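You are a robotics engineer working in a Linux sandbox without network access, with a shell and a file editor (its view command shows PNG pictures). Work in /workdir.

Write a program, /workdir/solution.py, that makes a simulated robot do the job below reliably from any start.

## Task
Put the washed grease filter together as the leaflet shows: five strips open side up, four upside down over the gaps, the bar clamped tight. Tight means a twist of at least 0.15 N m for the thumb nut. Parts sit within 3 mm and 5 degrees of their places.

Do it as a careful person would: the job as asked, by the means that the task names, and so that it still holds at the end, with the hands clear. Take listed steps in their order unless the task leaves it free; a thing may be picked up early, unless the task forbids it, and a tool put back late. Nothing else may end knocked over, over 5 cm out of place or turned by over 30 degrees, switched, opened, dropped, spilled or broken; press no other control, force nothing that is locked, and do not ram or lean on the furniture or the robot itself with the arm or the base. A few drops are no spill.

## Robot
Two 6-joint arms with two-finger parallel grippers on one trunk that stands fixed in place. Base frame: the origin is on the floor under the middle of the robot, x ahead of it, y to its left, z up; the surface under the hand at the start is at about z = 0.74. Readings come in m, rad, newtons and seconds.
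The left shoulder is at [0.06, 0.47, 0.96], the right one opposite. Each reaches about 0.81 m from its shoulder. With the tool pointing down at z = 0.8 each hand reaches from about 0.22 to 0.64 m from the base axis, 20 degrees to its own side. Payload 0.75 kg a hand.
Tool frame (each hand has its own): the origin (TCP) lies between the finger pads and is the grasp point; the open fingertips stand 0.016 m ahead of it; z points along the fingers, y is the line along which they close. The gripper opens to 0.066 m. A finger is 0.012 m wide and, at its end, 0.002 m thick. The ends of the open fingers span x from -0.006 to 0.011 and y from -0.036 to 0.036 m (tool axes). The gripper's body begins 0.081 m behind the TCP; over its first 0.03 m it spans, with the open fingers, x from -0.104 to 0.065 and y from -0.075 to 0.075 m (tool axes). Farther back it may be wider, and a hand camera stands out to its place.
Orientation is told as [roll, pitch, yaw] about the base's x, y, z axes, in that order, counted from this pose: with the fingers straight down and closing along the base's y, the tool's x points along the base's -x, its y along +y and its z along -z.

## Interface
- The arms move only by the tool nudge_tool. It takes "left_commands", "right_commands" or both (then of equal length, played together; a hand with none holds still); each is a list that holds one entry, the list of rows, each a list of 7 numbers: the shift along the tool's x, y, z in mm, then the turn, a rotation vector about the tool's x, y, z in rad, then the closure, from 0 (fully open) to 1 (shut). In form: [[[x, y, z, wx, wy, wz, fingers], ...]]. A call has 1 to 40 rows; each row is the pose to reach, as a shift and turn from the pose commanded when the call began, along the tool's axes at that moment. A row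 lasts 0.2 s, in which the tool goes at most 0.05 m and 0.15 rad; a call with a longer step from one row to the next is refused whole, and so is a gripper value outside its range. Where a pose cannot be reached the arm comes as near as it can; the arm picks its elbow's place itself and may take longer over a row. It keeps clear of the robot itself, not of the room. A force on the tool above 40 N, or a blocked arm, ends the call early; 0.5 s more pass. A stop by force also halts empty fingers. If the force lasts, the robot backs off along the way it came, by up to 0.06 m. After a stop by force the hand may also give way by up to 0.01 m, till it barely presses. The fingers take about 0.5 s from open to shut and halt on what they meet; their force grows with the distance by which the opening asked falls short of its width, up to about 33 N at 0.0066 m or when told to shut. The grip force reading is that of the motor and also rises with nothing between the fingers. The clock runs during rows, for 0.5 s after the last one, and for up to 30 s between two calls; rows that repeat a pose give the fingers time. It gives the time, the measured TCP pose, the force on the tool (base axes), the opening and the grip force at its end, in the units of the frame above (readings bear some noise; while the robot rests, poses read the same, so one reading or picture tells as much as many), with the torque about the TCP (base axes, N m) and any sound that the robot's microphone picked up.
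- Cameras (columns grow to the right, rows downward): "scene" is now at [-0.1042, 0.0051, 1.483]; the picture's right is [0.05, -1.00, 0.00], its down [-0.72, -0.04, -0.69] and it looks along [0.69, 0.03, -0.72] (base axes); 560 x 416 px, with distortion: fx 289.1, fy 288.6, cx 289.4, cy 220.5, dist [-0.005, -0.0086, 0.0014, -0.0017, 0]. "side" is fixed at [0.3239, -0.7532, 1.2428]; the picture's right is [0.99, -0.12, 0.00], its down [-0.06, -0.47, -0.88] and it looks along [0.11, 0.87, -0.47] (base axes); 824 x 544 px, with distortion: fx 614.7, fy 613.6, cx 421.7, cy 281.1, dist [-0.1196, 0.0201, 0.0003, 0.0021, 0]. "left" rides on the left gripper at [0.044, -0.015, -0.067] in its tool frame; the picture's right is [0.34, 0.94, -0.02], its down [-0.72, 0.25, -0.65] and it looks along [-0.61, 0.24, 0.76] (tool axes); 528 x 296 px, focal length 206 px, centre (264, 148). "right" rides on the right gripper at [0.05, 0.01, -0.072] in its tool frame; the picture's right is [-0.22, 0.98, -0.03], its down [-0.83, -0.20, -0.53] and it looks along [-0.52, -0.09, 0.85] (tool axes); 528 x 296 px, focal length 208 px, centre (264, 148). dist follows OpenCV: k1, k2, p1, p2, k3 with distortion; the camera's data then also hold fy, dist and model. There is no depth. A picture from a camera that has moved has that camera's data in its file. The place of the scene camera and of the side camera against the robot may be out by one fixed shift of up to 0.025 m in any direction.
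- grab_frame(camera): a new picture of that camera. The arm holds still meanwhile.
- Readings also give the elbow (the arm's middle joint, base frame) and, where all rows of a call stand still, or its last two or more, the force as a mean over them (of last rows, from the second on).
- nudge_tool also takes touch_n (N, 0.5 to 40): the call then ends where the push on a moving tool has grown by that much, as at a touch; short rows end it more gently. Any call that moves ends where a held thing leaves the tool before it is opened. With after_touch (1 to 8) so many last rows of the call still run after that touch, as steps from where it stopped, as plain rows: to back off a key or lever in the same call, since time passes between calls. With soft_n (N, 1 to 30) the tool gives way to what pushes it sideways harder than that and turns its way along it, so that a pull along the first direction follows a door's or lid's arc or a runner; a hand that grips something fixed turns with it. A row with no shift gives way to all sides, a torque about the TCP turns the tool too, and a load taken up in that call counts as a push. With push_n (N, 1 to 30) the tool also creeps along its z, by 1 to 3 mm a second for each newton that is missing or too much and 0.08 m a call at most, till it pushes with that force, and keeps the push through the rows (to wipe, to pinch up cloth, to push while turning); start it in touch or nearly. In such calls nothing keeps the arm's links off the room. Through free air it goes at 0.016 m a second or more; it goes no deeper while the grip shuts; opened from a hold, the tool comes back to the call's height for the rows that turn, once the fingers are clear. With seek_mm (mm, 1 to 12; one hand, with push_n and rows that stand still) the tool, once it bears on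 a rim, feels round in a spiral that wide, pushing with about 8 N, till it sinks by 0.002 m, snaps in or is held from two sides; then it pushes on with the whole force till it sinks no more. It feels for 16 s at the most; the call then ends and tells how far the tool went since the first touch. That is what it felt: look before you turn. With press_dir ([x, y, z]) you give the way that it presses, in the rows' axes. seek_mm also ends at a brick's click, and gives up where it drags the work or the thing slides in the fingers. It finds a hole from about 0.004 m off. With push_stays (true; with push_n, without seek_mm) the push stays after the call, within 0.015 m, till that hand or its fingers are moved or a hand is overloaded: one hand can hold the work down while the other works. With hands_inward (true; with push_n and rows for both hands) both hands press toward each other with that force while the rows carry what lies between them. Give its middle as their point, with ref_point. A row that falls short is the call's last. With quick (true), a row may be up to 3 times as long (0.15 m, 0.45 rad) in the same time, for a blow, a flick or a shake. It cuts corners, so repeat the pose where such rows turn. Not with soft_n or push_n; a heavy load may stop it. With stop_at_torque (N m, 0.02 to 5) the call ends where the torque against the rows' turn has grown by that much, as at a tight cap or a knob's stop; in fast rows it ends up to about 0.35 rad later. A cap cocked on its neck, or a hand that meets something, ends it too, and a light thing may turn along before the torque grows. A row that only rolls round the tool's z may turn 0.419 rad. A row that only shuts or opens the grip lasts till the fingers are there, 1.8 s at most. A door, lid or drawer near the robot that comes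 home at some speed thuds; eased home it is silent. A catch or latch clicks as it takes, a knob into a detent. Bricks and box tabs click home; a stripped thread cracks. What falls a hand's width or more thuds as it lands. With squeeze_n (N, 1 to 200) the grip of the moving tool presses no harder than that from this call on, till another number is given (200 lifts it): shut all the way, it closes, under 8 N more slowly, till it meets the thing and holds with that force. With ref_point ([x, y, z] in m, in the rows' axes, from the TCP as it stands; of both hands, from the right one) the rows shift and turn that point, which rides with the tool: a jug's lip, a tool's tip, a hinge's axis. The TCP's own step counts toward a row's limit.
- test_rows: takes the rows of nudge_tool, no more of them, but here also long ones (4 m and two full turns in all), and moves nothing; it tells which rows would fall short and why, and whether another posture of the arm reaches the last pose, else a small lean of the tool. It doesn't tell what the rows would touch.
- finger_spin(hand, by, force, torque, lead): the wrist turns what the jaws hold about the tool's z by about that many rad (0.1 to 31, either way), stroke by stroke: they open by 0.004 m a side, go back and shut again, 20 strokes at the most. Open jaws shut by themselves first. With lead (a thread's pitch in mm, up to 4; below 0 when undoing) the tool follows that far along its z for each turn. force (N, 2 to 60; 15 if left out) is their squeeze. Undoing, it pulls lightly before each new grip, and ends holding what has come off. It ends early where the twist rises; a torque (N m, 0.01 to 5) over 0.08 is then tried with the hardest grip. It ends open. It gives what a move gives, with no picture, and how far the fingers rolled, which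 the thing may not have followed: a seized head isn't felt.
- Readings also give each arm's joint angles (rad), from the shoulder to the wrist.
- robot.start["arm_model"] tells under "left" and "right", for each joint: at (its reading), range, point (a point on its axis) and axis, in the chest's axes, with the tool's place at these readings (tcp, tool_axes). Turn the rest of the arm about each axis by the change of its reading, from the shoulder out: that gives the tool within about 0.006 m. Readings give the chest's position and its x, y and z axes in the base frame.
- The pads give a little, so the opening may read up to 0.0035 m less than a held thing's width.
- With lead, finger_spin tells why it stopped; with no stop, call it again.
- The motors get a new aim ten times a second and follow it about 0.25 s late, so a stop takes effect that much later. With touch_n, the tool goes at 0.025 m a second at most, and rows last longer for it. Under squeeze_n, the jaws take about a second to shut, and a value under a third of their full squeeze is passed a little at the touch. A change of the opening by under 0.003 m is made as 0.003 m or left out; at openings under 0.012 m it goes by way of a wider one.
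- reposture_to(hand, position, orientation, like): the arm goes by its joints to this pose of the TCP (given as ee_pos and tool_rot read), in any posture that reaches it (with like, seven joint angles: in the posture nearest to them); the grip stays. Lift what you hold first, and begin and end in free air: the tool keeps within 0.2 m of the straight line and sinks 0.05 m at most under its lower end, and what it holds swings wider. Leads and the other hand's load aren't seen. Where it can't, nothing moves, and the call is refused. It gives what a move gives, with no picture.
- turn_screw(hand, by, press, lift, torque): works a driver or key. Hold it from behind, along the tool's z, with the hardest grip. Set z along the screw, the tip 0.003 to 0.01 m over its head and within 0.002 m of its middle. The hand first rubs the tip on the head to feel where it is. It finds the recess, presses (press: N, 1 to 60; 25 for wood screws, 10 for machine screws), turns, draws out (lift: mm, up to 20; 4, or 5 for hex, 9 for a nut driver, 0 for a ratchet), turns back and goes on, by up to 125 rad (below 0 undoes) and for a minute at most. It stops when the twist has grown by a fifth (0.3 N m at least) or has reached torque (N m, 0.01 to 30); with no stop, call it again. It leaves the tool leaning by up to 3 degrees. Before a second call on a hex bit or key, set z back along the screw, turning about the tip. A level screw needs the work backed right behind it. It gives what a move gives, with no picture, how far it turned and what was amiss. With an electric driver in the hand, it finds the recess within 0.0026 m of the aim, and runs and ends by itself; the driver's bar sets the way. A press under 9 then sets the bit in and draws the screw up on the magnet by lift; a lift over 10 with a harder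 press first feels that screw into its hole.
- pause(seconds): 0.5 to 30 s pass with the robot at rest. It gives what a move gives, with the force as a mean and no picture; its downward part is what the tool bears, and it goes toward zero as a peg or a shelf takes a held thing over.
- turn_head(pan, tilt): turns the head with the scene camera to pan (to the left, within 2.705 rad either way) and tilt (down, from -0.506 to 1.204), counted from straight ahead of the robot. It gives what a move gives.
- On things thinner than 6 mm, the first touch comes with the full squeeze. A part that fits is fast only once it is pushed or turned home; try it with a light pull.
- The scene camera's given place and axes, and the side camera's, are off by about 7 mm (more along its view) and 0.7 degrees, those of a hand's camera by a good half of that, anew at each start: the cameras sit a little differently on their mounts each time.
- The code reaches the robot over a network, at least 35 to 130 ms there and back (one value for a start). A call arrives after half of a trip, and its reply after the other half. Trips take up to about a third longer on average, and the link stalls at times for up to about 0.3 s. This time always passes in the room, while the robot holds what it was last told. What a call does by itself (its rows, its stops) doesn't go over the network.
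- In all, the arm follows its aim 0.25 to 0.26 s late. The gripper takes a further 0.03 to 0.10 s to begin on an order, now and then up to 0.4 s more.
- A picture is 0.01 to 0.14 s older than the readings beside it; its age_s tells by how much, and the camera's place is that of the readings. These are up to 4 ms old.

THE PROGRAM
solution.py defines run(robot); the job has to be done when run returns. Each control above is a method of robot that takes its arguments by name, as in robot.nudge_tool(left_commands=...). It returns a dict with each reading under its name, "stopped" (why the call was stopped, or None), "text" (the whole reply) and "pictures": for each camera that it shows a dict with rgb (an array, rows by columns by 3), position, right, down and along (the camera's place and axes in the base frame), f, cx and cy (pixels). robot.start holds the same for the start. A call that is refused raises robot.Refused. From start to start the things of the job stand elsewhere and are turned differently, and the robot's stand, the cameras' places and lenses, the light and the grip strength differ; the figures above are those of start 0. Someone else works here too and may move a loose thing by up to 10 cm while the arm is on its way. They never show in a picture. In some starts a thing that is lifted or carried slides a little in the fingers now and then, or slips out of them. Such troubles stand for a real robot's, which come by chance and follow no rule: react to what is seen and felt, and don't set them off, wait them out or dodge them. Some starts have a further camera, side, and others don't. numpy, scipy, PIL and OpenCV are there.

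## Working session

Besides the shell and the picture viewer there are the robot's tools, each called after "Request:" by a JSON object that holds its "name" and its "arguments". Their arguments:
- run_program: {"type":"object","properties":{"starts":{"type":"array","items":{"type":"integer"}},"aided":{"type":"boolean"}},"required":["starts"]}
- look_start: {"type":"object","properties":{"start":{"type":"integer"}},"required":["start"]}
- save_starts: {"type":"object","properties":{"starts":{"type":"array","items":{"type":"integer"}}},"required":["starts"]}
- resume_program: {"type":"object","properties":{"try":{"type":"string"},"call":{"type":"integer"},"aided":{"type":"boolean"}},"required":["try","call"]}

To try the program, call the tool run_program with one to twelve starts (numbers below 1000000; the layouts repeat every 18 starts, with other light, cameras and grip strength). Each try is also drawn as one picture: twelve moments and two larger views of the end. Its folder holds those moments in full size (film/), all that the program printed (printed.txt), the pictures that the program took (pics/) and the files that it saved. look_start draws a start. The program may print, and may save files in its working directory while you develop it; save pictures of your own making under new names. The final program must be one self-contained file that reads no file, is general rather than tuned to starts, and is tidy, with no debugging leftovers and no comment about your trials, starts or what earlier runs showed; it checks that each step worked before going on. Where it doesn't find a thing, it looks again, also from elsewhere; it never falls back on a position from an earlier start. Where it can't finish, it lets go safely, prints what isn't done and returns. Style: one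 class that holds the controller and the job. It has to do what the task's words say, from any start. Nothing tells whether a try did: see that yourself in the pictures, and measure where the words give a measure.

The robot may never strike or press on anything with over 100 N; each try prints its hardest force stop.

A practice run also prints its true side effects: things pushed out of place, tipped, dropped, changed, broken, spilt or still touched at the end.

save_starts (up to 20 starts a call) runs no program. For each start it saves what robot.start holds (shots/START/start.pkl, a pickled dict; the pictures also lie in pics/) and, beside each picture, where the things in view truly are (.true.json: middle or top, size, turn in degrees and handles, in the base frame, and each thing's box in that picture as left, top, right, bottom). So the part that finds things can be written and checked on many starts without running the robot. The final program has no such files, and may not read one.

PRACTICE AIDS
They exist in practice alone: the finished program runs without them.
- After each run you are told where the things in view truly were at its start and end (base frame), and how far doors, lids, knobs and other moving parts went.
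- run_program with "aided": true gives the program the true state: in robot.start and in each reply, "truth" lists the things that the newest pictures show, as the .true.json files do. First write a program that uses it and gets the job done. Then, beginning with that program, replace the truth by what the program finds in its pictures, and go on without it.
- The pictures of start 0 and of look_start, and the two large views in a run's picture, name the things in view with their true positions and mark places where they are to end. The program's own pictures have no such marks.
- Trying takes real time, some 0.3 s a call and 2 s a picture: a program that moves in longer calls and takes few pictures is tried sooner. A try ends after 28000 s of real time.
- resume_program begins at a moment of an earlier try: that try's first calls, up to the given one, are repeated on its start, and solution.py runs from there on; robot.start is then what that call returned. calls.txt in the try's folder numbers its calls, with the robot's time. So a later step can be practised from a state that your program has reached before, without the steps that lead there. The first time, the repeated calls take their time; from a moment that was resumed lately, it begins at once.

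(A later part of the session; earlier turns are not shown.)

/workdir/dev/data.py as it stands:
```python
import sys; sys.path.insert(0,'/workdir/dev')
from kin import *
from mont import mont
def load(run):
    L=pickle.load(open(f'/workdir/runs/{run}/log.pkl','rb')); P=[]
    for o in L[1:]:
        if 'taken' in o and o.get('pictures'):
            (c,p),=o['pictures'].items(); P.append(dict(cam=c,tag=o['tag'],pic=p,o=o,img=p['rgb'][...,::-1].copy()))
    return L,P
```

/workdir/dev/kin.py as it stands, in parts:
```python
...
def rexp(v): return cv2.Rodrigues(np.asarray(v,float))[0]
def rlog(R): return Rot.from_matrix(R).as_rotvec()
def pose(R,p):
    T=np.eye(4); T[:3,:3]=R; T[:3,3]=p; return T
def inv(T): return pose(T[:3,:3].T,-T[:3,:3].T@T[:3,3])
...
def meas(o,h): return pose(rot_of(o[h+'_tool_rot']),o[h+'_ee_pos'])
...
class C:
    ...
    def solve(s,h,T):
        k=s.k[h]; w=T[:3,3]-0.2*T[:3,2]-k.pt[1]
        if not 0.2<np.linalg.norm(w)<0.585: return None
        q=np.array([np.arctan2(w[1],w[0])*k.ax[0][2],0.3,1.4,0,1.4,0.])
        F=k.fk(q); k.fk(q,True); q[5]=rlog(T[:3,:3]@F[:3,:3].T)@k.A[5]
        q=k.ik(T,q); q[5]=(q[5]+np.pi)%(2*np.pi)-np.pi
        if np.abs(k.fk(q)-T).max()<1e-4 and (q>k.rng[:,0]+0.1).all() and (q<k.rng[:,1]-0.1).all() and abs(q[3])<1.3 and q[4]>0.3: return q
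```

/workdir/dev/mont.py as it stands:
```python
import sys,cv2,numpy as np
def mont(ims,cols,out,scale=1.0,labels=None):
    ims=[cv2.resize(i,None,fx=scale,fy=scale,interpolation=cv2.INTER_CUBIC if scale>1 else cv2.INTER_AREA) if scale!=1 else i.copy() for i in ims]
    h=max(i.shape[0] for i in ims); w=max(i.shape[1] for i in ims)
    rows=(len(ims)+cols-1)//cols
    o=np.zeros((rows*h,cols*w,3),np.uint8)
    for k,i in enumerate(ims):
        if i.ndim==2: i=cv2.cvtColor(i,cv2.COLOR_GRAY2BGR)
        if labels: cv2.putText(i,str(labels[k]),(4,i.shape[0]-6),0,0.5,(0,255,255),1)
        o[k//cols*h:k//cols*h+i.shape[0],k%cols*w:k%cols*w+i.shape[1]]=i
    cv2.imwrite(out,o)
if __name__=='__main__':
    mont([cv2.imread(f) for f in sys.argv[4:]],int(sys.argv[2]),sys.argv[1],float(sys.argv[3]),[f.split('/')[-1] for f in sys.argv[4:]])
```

View /workdir/v/a.png

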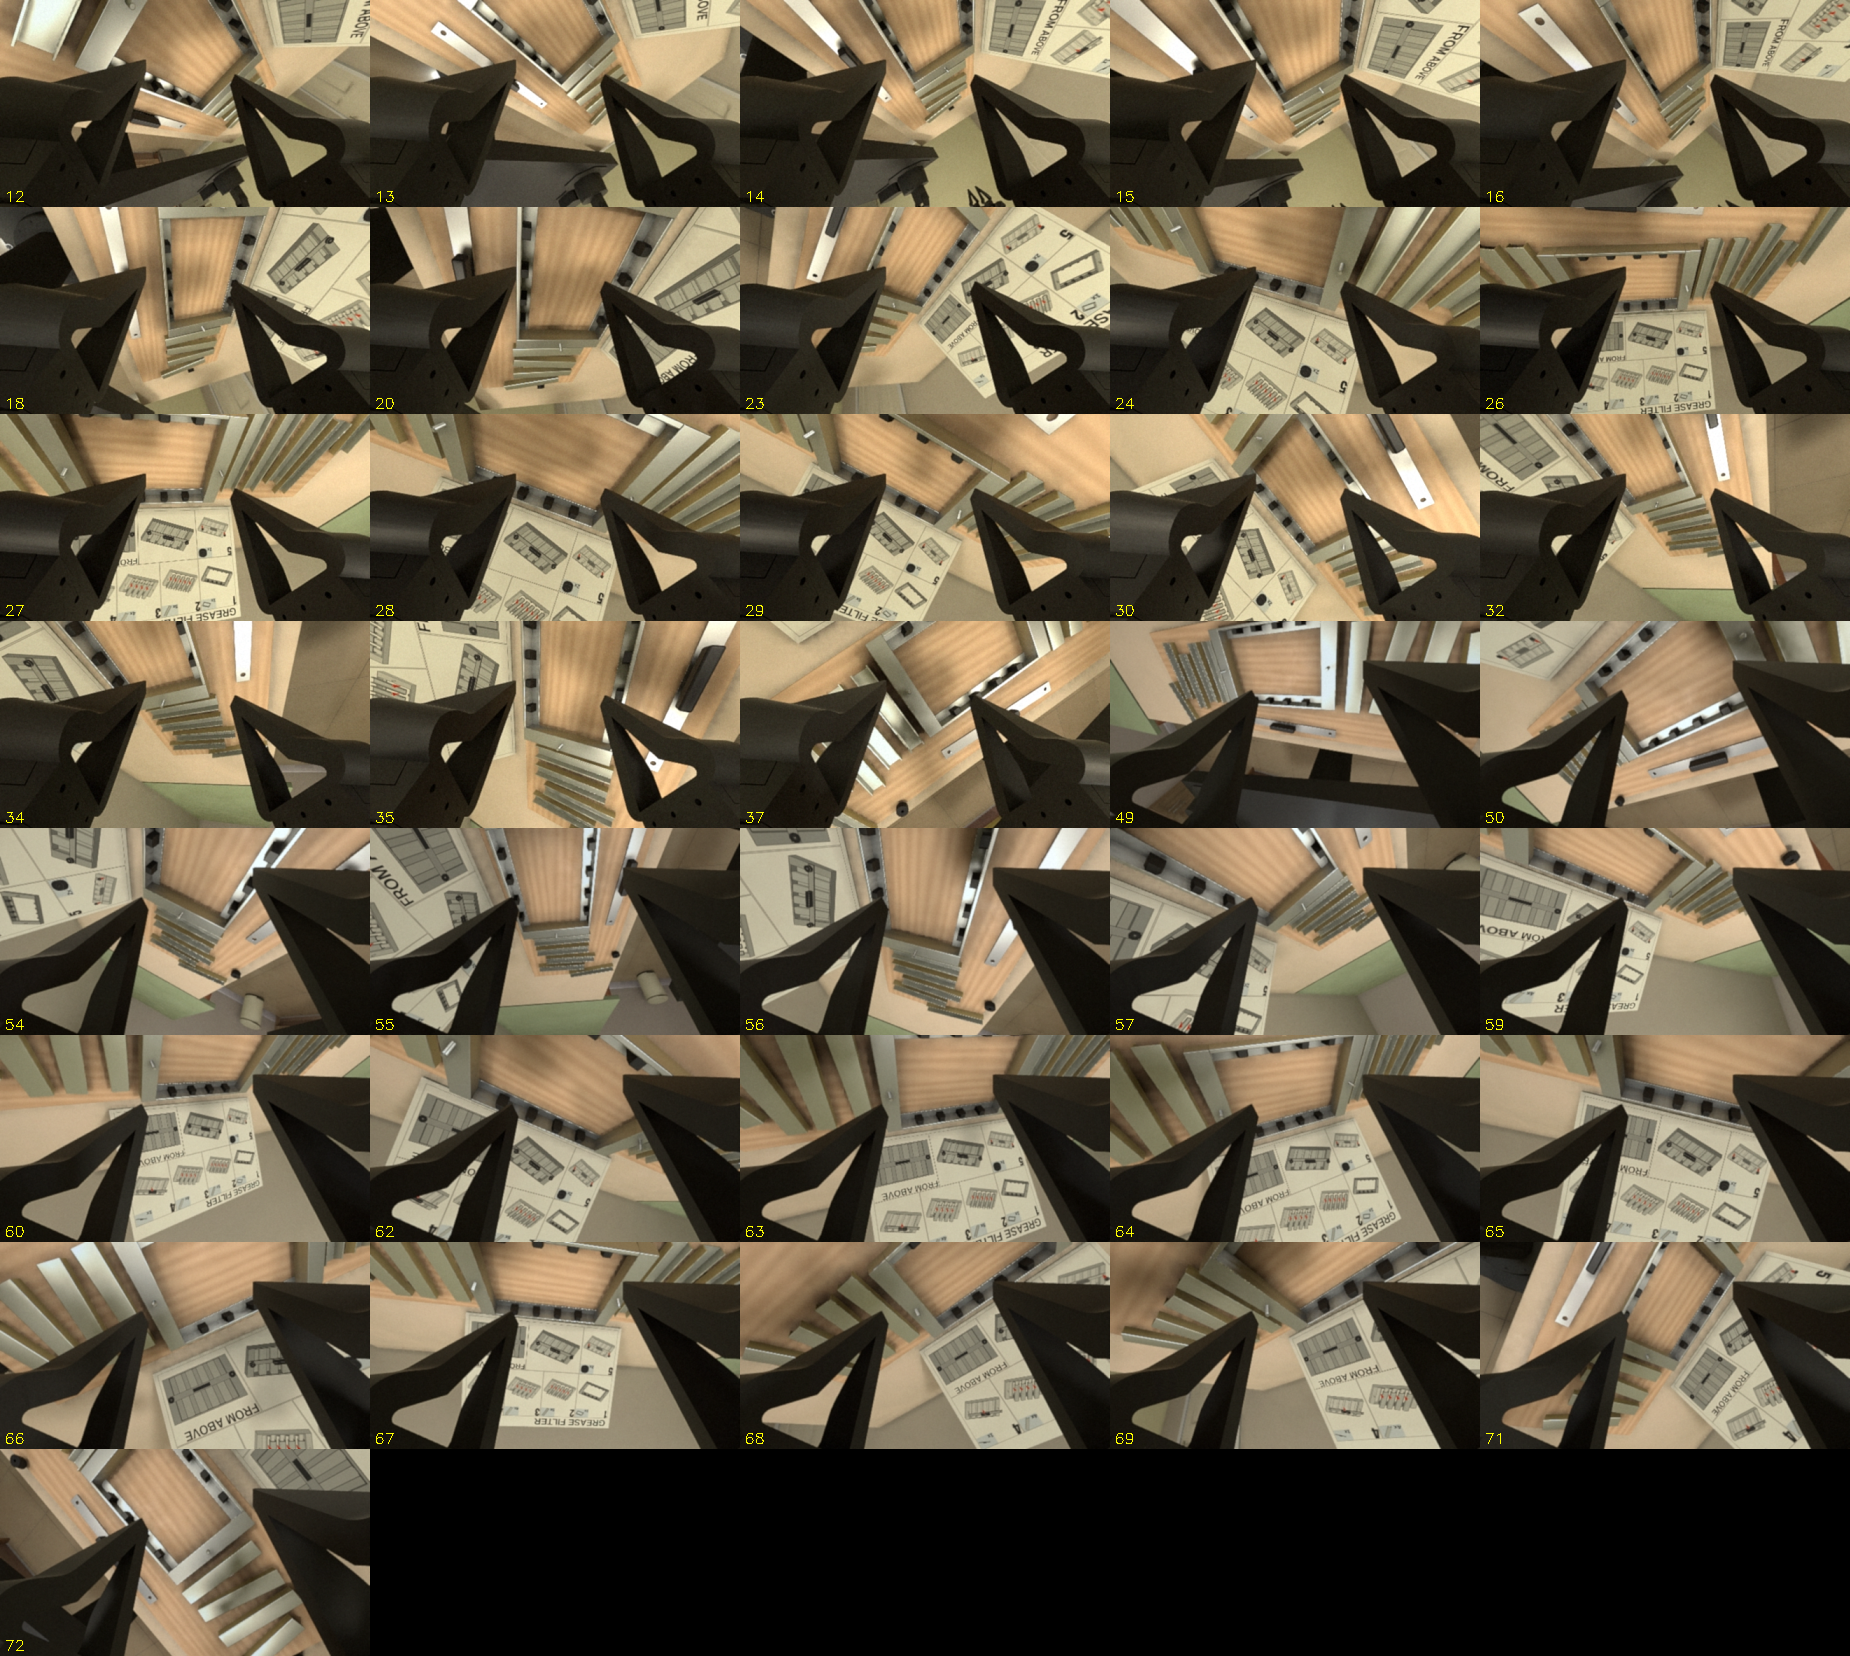

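```bash
cd /workdir; python3 -c "
import sys,glob; sys.path.insert(0,'dev')
from data import *
np.set_printoptions(precision=1,suppress=True,linewidth=200)
ims=[]
for i in list(range(22))+[36,37]:
    s=pickle.load(open(f'shots/{i}/start.pkl','rb')); out=[]
    for h in ('left','right'):
        p=s['pictures'][h]; X=inv(meas(s,h))@pose(np.c_[p['right'],p['down'],p['along']],p['position'])
        out+=[X[:3,3]*1000,np.degrees(np.arctan2(-X[0,2],X[2,2])).round()]
        im=p['rgb'][...,::-1].copy()
        for y in (-0.033,0.033):
            for x in (-0.006,0.011):
                c=inv(X)@[x,y,0.016,1]; cv2.circle(im,(int(c[0]/c[2]*p['f']+264),int(c[1]/c[2]*p['f']+148)),2,(0,0,255),-1)
        ims.append(im)
    print(i,*out)
mont(ims[4:24],4,'v/a.png',0.85)
L,P=load('005_start1')
mont([P[i]['img'] for i in (20,35,24,57)],2,'v/b.png',1.8)
"
```

```text
0 [ 44.6 -14.9 -66.5] 39.0 [ 50.9   8.9 -73.4] 31.0
1 [ 47.6 -15.5 -69.5] 40.0 [ 47.1   9.4 -67.6] 39.0
2 [ 55.  -11.7 -69. ] 36.0 [ 52.1  14.8 -70.9] 38.0
3 [ 46.7 -18.6 -69.3] 38.0 [ 52.1  15.5 -68.1] 38.0
4 [ 54.8  -9.2 -71.2] 31.0 [ 51.3  17.3 -68.5] 39.0
5 [ 47.1 -12.1 -68.6] 40.0 [ 49.8   7.2 -68.7] 32.0
6 [ 54.8  -9.  -70.9] 31.0 [ 46.3  16.6 -68.2] 35.0
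7 [ 54.3 -17.1 -71.8] 35.0 [ 55.6  16.2 -69.1] 34.0
8 [ 51.8 -17.6 -69.9] 39.0 [ 52.5  15.2 -67.8] 38.0
9 [ 48.  -18.6 -66.7] 35.0 [ 55.4  13.7 -68.3] 34.0
10 [ 47.2 -14.7 -69.5] 40.0 [ 49.2  17.8 -68.9] 41.0
11 [ 55.5 -11.2 -68.3] 34.0 [ 54.    8.8 -71.4] 41.0
12 [ 51.8 -12.  -68.7] 33.0 [ 56.1  13.3 -69.1] 30.0
13 [ 49.6 -15.9 -69.1] 32.0 [ 53.2  14.5 -68. ] 37.0
14 [ 53.2 -14.8 -69.4] 39.0 [ 57.4   8.3 -70. ] 37.0
15 [ 46.9 -15.7 -70.6] 39.0 [ 54.7  16.6 -70.1] 35.0
16 [ 51.2 -19.8 -68.6] 37.0 [ 53.3   9.6 -70.2] 32.0
17 [ 52.7 -11.6 -70.2] 40.0 [ 52.    8.6 -70.8] 34.0
18 [ 47.8  -9.3 -68.8] 31.0 [ 53.8   7.6 -67. ] 37.0
19 [ 53.   -8.2 -69. ] 33.0 [ 55.7  14.8 -68.8] 32.0
20 [ 50.2 -17.6 -66.8] 34.0 [ 51.9  11.1 -73.3] 33.0
21 [ 50.6 -10.3 -70.7] 38.0 [ 55.7  20.  -71.2] 36.0
36 [ 52.5 -12.5 -71.3] 37.0 [ 54.    8.5 -70.1] 36.0
37 [ 52.8 -18.6 -71. ] 40.0 [ 51.6  16.1 -68.4] 33.0
```

View /workdir/v/a.png

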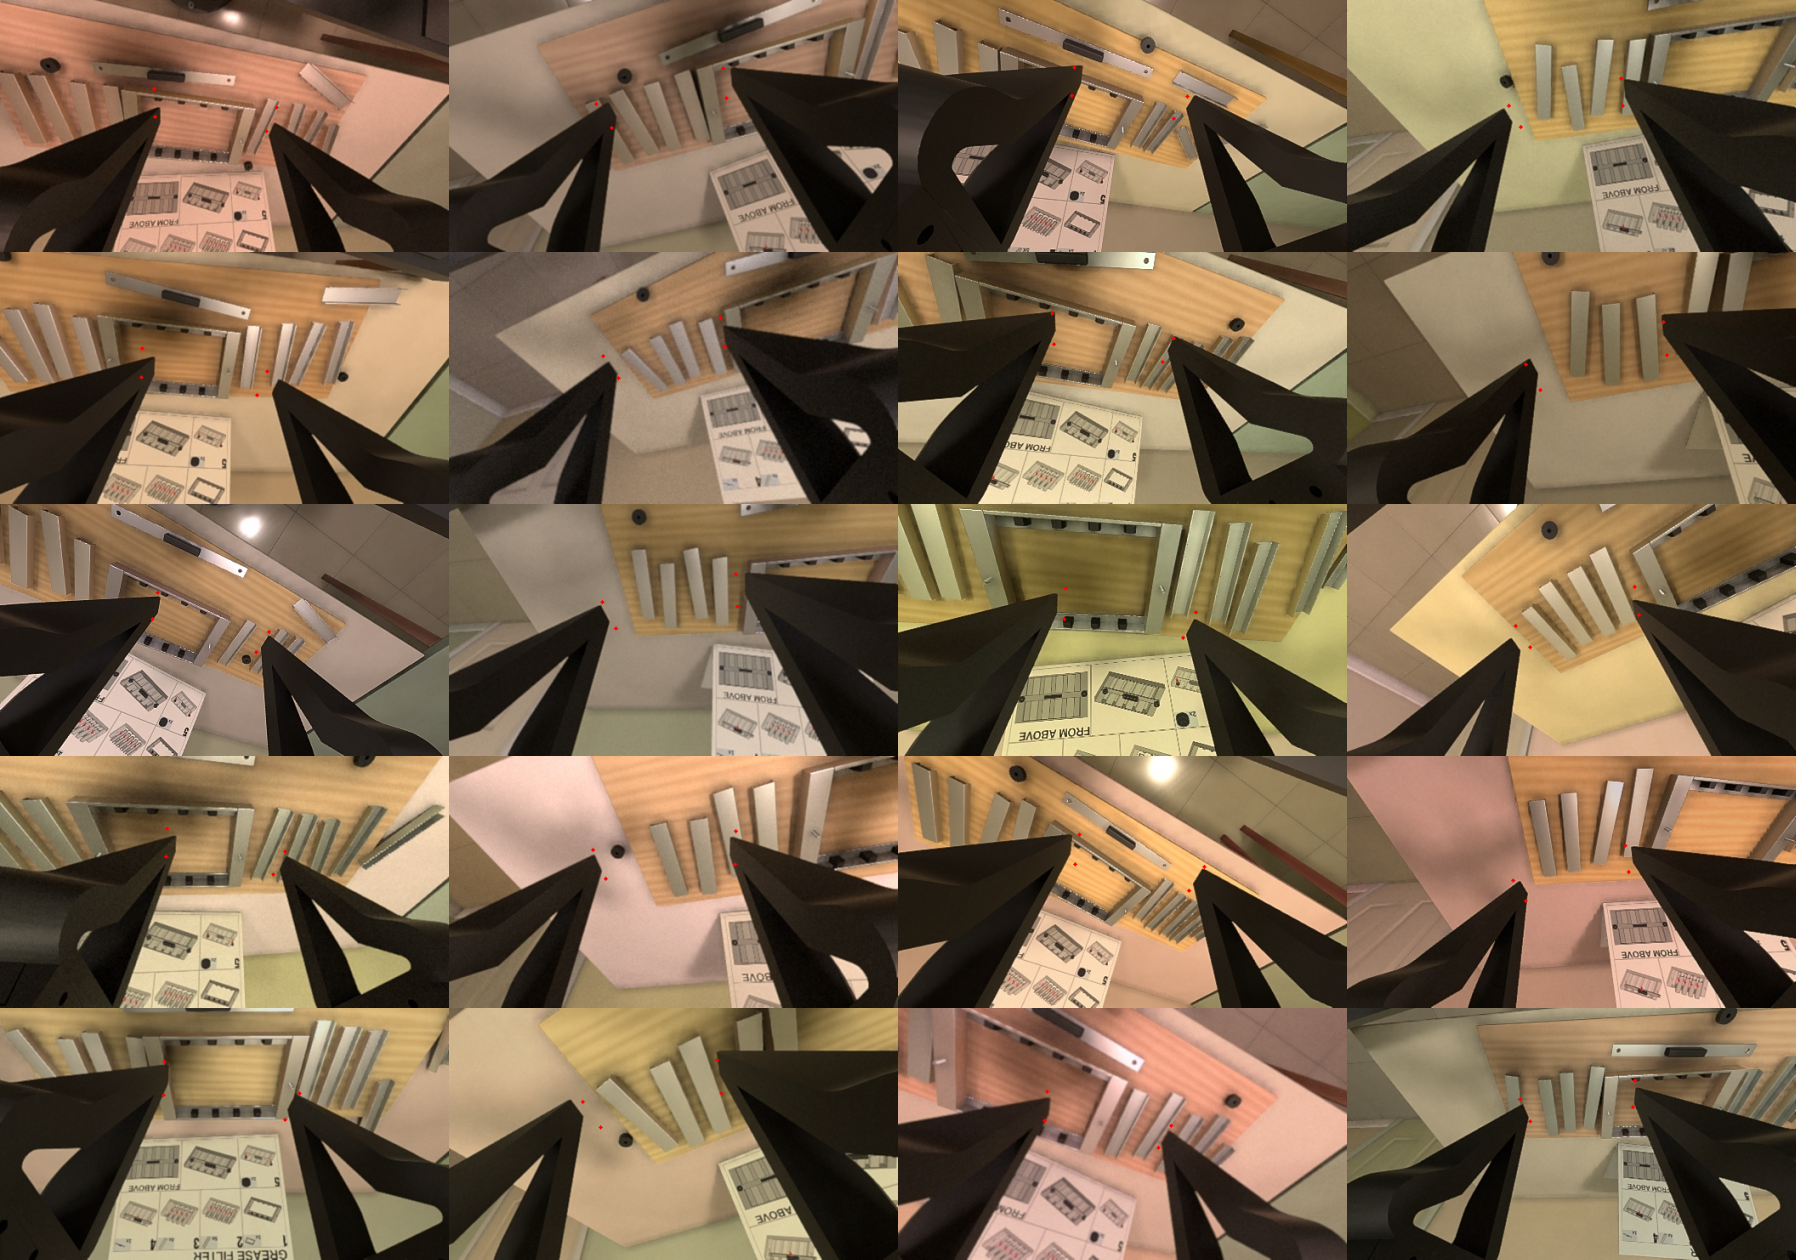

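View /workdir/v/b.png

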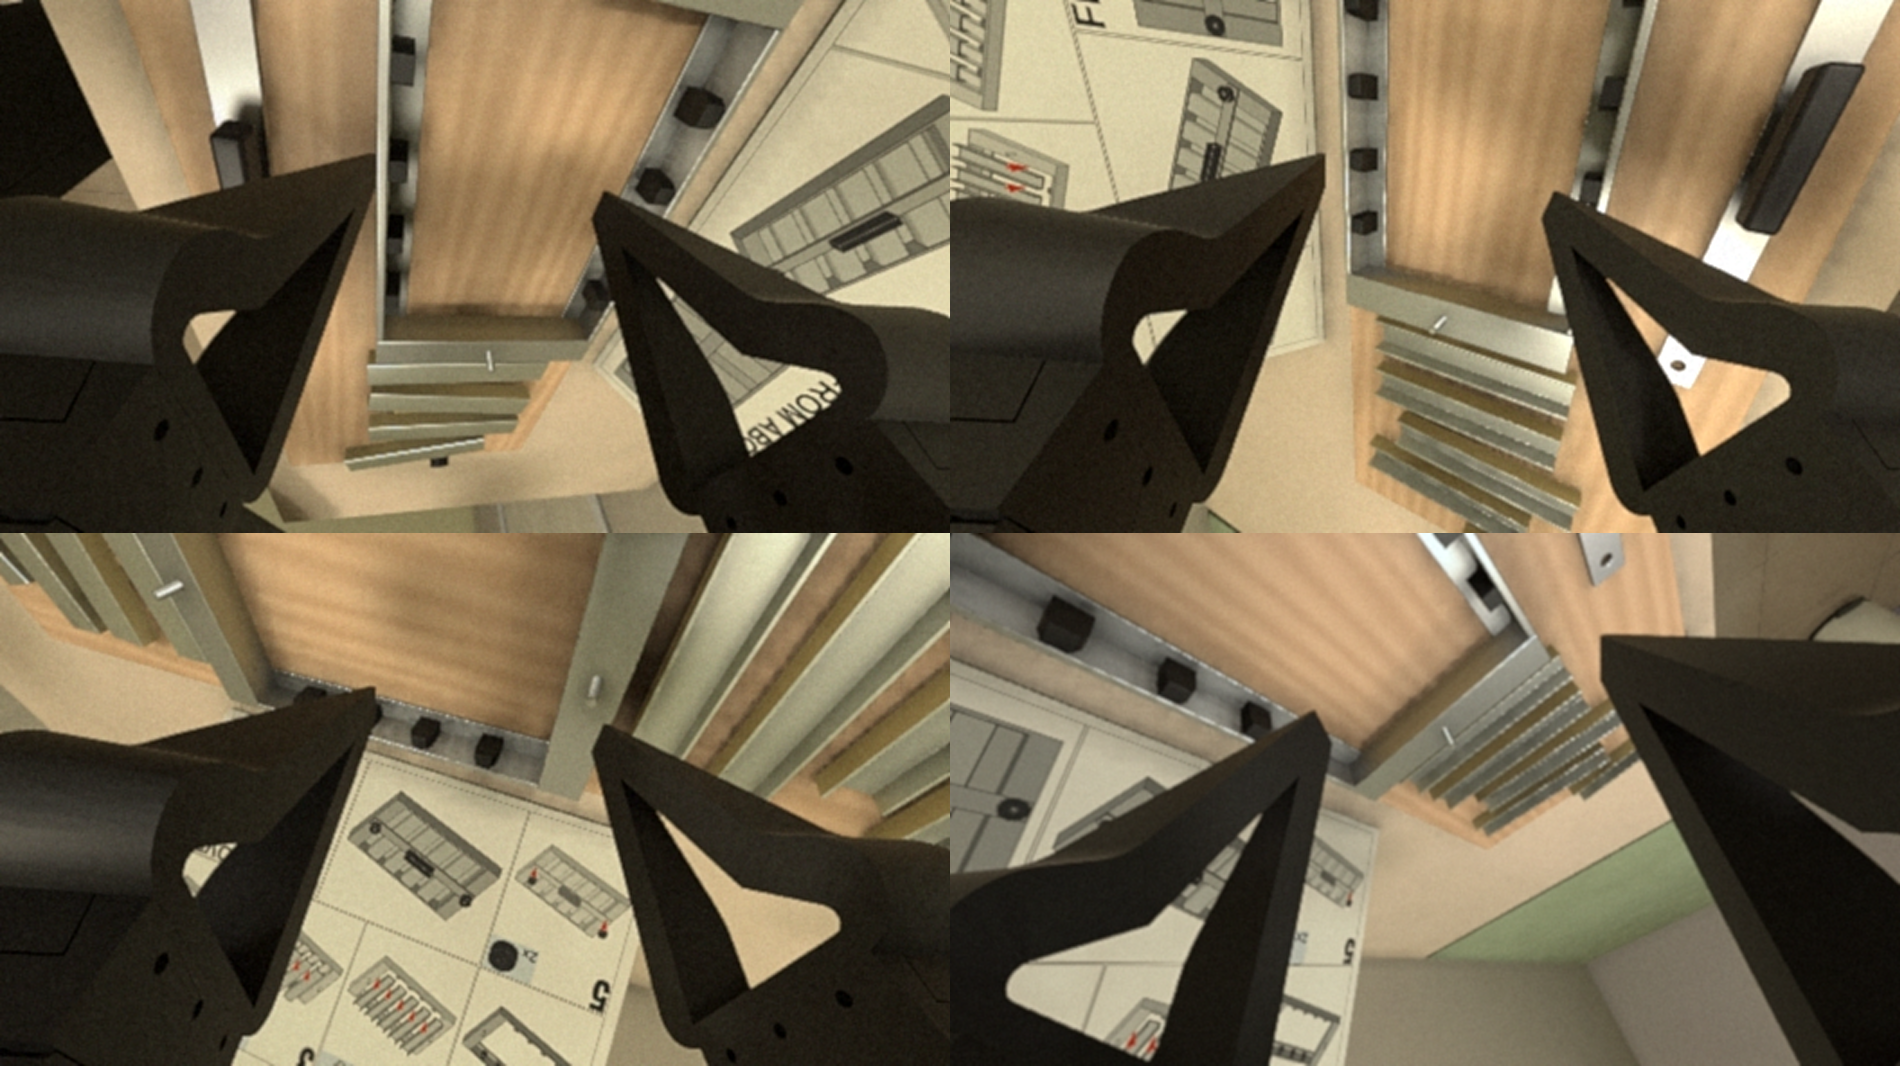

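```bash
cd /workdir; cat > dev/vis0.py <<'EOF'
import sys; sys.path.insert(0,'/workdir/dev')
from data import *
from types import SimpleNamespace as NS
np.set_printoptions(precision=2,suppress=True,linewidth=200)
def box_edges(lo,hi):
    c=np.array([lo,hi],float); out=[]
    for a in range(3):
        b,d=(a+1)%3,(a+2)%3
        for i in (0,1):
            for j in (0,1):
                e=c.copy(); e[:,b]=c[i,b]; e[:,d]=c[j,d]; out.append(e)
    return out
def ring(x,y,z,r,n=16,ph=0):
    a=np.linspace(0,2*np.pi,n+1)+ph; p=np.c_[x+r*np.cos(a),y+r*np.sin(a),np.full(n+1,z)]
    return list(np.stack([p[:-1],p[1:]],1))
def box(x,y,z): return np.sort(np.array([x,y,z],float).T,0)
FR=dict(L=137.7,W=86,H=30,Li=114,Wi=83,Hl=30,Wl=70,zl=2,pitch=47,bw=5.5,bi=72,bh=20,sx=126,sr=2.5,sh=45.6)
def frame_shape(g):
    g=NS(**g); B=[];E=[];rods=[]
    for s in (-1,1):
        B+=[box((s*g.Li,s*g.L),(-g.W,g.W),(0,g.H)),box((-g.L,g.L),(s*g.Wi,s*g.W),(0,g.Hl)),box((-g.L,g.L),(s*g.Wl,s*g.W),(0,g.zl))]
        E+=[[(s*g.L,-g.W,z),(s*g.L,g.W,z)] for z in (0,g.H)]+[[(-g.L,s*g.W,z),(g.L,s*g.W,z)] for z in (0,g.Hl)]
        E+=[[(s*g.Li,-g.Wi,g.H),(s*g.Li,g.Wi,g.H)],[(s*g.Li,-g.Wl,0),(s*g.Li,g.Wl,0)],[(-g.Li,s*g.Wi,g.Hl),(g.Li,s*g.Wi,g.Hl)],[(-g.Li,s*g.Wl,g.zl),(g.Li,s*g.Wl,g.zl)],[(-g.Li,s*g.Wi,g.zl),(g.Li,s*g.Wi,g.zl)]]
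        for t in (-1,1):
            E+=[[(s*g.L,t*g.W,0),(s*g.L,t*g.W,g.H)],[(s*g.Li,t*g.Wi,g.zl),(s*g.Li,t*g.Wi,g.H)],[(s*g.Li,t*g.Wi,g.zl),(s*g.Li,t*g.Wl,g.zl)]]
        for k in (-1.5,-.5,.5,1.5):
            b=box((k*g.pitch-g.bw,k*g.pitch+g.bw),(s*g.bi,s*g.Wi),(g.zl,g.bh)); B.append(b); E+=box_edges(*b)
        rods.append((s*g.sx,0,g.sr,g.H,g.sh)); E+=ring(s*g.sx,0,g.sh,g.sr,8)
    return NS(E=np.array(E,float)/1000,B=np.array(B)/1000,rods=np.array(rods)/1000)
def edges_seen(sh,eye):
    E=[sh.E]
    for x,y,r,z0,z1 in sh.rods:
        d=np.array([y-eye[1],eye[0]-x]); d*=r/np.linalg.norm(d)
        E.append([[(x+s*d[0],y+s*d[1],z0),(x+s*d[0],y+s*d[1],z1)] for s in (-1,1)])
    return np.concatenate(E)
def hidden(P,eye,B,m=0.00015):
    d=eye-P; d=np.where(np.abs(d)<1e-9,1e-9,d)[:,None]
    a=(B[:,0]+m-P[:,None])/d; b=(B[:,1]-m-P[:,None])/d
    t0=np.minimum(a,b).max(2); t1=np.maximum(a,b).min(2)
    return ((t1>t0)&(t1>0)&(t0<1)).any(1)
def view_of(p,mask=None):
    lab=cv2.cvtColor(p['rgb'].astype(np.float32)/255,cv2.COLOR_RGB2Lab)*np.float32([1,1.5,1.5])
    R=Rot.from_matrix(np.c_[p['right'],p['down'],p['along']]).as_matrix()
    return NS(rgb=p['rgb'],lab=lab,T=pose(R,p['position']),f=np.array([p['f'],p.get('fy',p['f'])]),c=np.array([p['cx'],p['cy']])-0.5,dist=p.get('dist'),free=np.ones(lab.shape[:2],bool) if mask is None else ~mask)
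def proj(v,P):
    return P[...,:2]/np.maximum(P[...,2:],1e-3)*v.f+v.c
def app(T,P): return P@T[:3,:3].T+T[:3,3]
def isfree(v,u,m=3):
    h,w=v.free.shape; i=np.rint(u).astype(int)
    ok=(i[...,0]>=m)&(i[...,0]<w-m)&(i[...,1]>=m)&(i[...,1]<h-m)
    return ok&v.free[np.clip(i[...,1],0,h-1),np.clip(i[...,0],0,w-1)]
def samples(v,sh,M,step=6):
    """M: object->camera. returns edge index, fraction"""
    eye=inv(M)[:3,3]; E=edges_seen(sh,eye); C=app(M,E)
    z=np.maximum(C[...,2],0.05); 
    ln=np.linalg.norm(np.diff(C[...,:2]/z[...,None],axis=1)[:,0],axis=1)*v.f[0]
    n=np.clip(np.rint(ln/step+0.25),0,150).astype(int)
    idx=np.repeat(np.arange(len(E)),n); t=(np.arange(n.sum())-np.repeat(np.cumsum(n)-n,n)+0.5)/n[idx]
    t=t*z[idx,0]/(t*z[idx,0]+(1-t)*z[idx,1])
    P=E[idx,0]+(E[idx,1]-E[idx,0])*t[:,None]; Q=app(M,P)
    ok=(Q[:,2]>0.03)&isfree(v,proj(v,Q)); ok[ok]=~hidden(P[ok],eye,sh.B)
    D=E[idx,1]-E[idx,0]; D/=np.linalg.norm(D,axis=1)[:,None]
    return idx[ok],t[ok],P[ok],D[ok]
def normals(v,M,P,D):
    u=proj(v,app(M,P)); d=proj(v,app(M,P+D*1e-4))-u; d/=np.linalg.norm(d,axis=1)[:,None]+1e-12
    return u,np.c_[-d[:,1],d[:,0]]
def peaks(v,u,n,reach,K=4):
    s=np.arange(-reach-1.5,reach+1.6,0.5); t=np.c_[n[:,1],-n[:,0]]
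    prof=0
    for a in (-2,-1,0,1,2):
        g=(u[:,None]+s[:,None]*n[:,None]+a*t[:,None]).astype(np.float32)
        prof=prof+cv2.remap(v.lab,g[...,0],g[...,1],cv2.INTER_CUBIC,borderMode=cv2.BORDER_REPLICATE)/5
    d=(prof[:,4:]+prof[:,3:-1]-prof[:,1:-3]-prof[:,:-4])/3
    g=np.linalg.norm(d,axis=2); s=s[3:-3]
    a,b,c=g[:,:-2],g[:,1:-1],g[:,2:]
    pk=np.where((b>a)&(b>=c),b,0); off=s+0.25*(c-a)/np.maximum(2*b-a-c,1e-6)*(pk>0)
    return off,pk
def weigh(off,pk,r,sig,g0=2.0):
    w=pk**2/(pk**2+g0**2)*np.sqrt(pk/(pk.max(1,keepdims=True)+1e-6))*np.exp(-0.5*((off-r[:,None])/sig)**2)
    W=w.sum(1); return (w*off).sum(1)/(W+1e-9),W/(W+0.25)
def jac(v,Q,n):
    g=np.c_[n*v.f/Q[:,2:],-(n*v.f*Q[:,:2]).sum(1)/Q[:,2]**2]
    return np.c_[g,np.cross(Q,g)]
def twist(x): return pose(rexp(x[3:]),x[:3])
def untwist(T): return np.r_[T[:3,3],rlog(T[:3,:3])]
def refine(v,sh,M,M0,sd,sigs=(3,2,1.3,0.9)):
    for sig in sigs:
        idx,t,P,D=samples(v,sh,M)
        if len(P)<10: return M,0,None
        u,n=normals(v,M,P,D); off,pk=peaks(v,u,n,np.ceil(2.5*sig+1))
        for it in range(5):
            Q=app(M,P); r=((proj(v,Q)-u)*n).sum(1); y,w=weigh(off,pk,r,sig); J=jac(v,Q,n)
            H=(J.T*w)@J/(2*sig)**2; x=np.linalg.solve(H+np.diag(sd**-2.),(J.T*w)@(y-r)/(2*sig)**2-untwist(M@inv(M0))/sd**2)
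            M=twist(x)@M
    return M,w.mean(),H
def edge_maps(v,blur,NB=12):
    L=cv2.GaussianBlur(v.lab,(0,0),0.8); gx=cv2.Sobel(L,-1,1,0)/8; gy=cv2.Sobel(L,-1,0,1)/8
    a,b,c=[cv2.GaussianBlur(x.sum(2),(0,0),0.8) for x in (gx*gx,gx*gy,gy*gy)]
    m=np.sqrt((a-c)**2+4*b*b); th=0.5*np.arctan2(2*b,a-c); m=m/(m+2.0**2)*v.free
    return np.array([cv2.GaussianBlur(m*np.cos(th-k*np.pi/NB)**16-0.2*m,(0,0),blur) for k in range(NB)])
def search(v,sh,M0,sd,rng):
    idx,t,P,D=samples(v,sh,M0,9)
    if len(P)<10: return M0,0,None
    u,n=normals(v,M0,P,D); b=np.rint(np.arctan2(n[:,1],n[:,0])/np.pi*12).astype(int)%12; Q=app(M0,P)
    X=rng.normal(size=(4000,6))*sd; h,w=v.free.shape
    for blur,k in ((4,0.3),(2.5,0.15),(1.5,0.07),(1.2,0)):
        m=edge_maps(v,blur)
        U=np.rint(proj(v,Q@Rot.from_rotvec(X[:,3:]).as_matrix().transpose(0,2,1)+X[:,None,:3])).astype(int)
        sc=m[b,np.clip(U[...,1],0,h-1),np.clip(U[...,0],0,w-1)].mean(1)-0.001*((X/sd)**2).sum(1)
        X=X[np.argsort(-sc)[:40]]
        if k: X=np.repeat(X,40,0)+rng.normal(size=(1600,6))*sd*k
    return max((refine(v,sh,twist(x)@M0,M0,sd) for x in X[[0,5,20]]),key=lambda r:r[1])
def draw(v,items,sc=2):
    im=cv2.resize(v.rgb[...,::-1],None,fx=sc,fy=sc,interpolation=cv2.INTER_CUBIC)
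    for sh,M,col in items:
        P=samples(v,sh,M,2.5)[2]
        for u in (proj(v,app(M,P))+0.5)*sc-0.5: cv2.circle(im,tuple(np.rint(u*16).astype(int)),10,col,-1,cv2.LINE_AA,4)
    return im
def finger_mask(P,h):
    g=np.array([p['pic']['rgb'].max(2) for p in P if p['cam']==h and p['tag']!='grip'])
    m=np.percentile(g,75,axis=0)<75
    return cv2.dilate(m.astype(np.uint8),np.ones((9,9),np.uint8))>0
def true_pose(t,turn=0):
    return pose(rexp([0,0,np.radians(t['yaw'])]),[*t['centre'][:2],t['foot_top_z'][0]])
def scaled(sh,s): return NS(E=sh.E*s,B=sh.B*s,rods=sh.rods*s)
EOF
cat > dev/f1.py <<'EOF'
from vis0 import *
L,P=load('005_start1'); fr=L[0]['truth'][0]; s=fr['size'][0]/0.2754
sh=scaled(frame_shape(FR),s); T=true_pose(fr); mk={h:finger_mask(P,h) for h in('left','right')}
ims=[]
for i in (20,35,18,57,64,49):
    v=view_of(P[i]['pic'],mk[P[i]['cam']]); M0=inv(v.T)@T; t=time.time()
    M,sc,H=search(v,sh,M0,np.r_[[0.01]*3,[0.05]*3],np.random.default_rng(0)); print(i,sc,untwist(M@inv(M0))*1000,time.time()-t)
    ims.append(draw(v,[(sh,M,(0,255,0))],1.8))
mont(ims,2,'/workdir/v/a.png')
EOF
python3 dev/f1.py
```

```text
20 0.6587907549943798 [-0.07  1.8  21.69 16.78 -7.56 36.94] 0.5447940826416016
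35 0.634268519090706 [ -0.73 -10.98  12.09  -2.39 -14.18  38.11] 0.5226943492889404
18 0.660726759961564 [  3.51   3.41  22.2   18.67 -14.06  37.62] 0.4878098964691162
57 0.6163029456387084 [-11.38  -3.1    3.85  56.71  -3.96   4.62] 0.5132627487182617
64 0.5766339317744767 [  3.74  -7.01   9.71   9.45 -36.   -42.37] 0.49519991874694824
49 0.6050444328445607 [-9.56 -0.14 11.86 41.9  55.26 24.03] 0.5260887145996094
```

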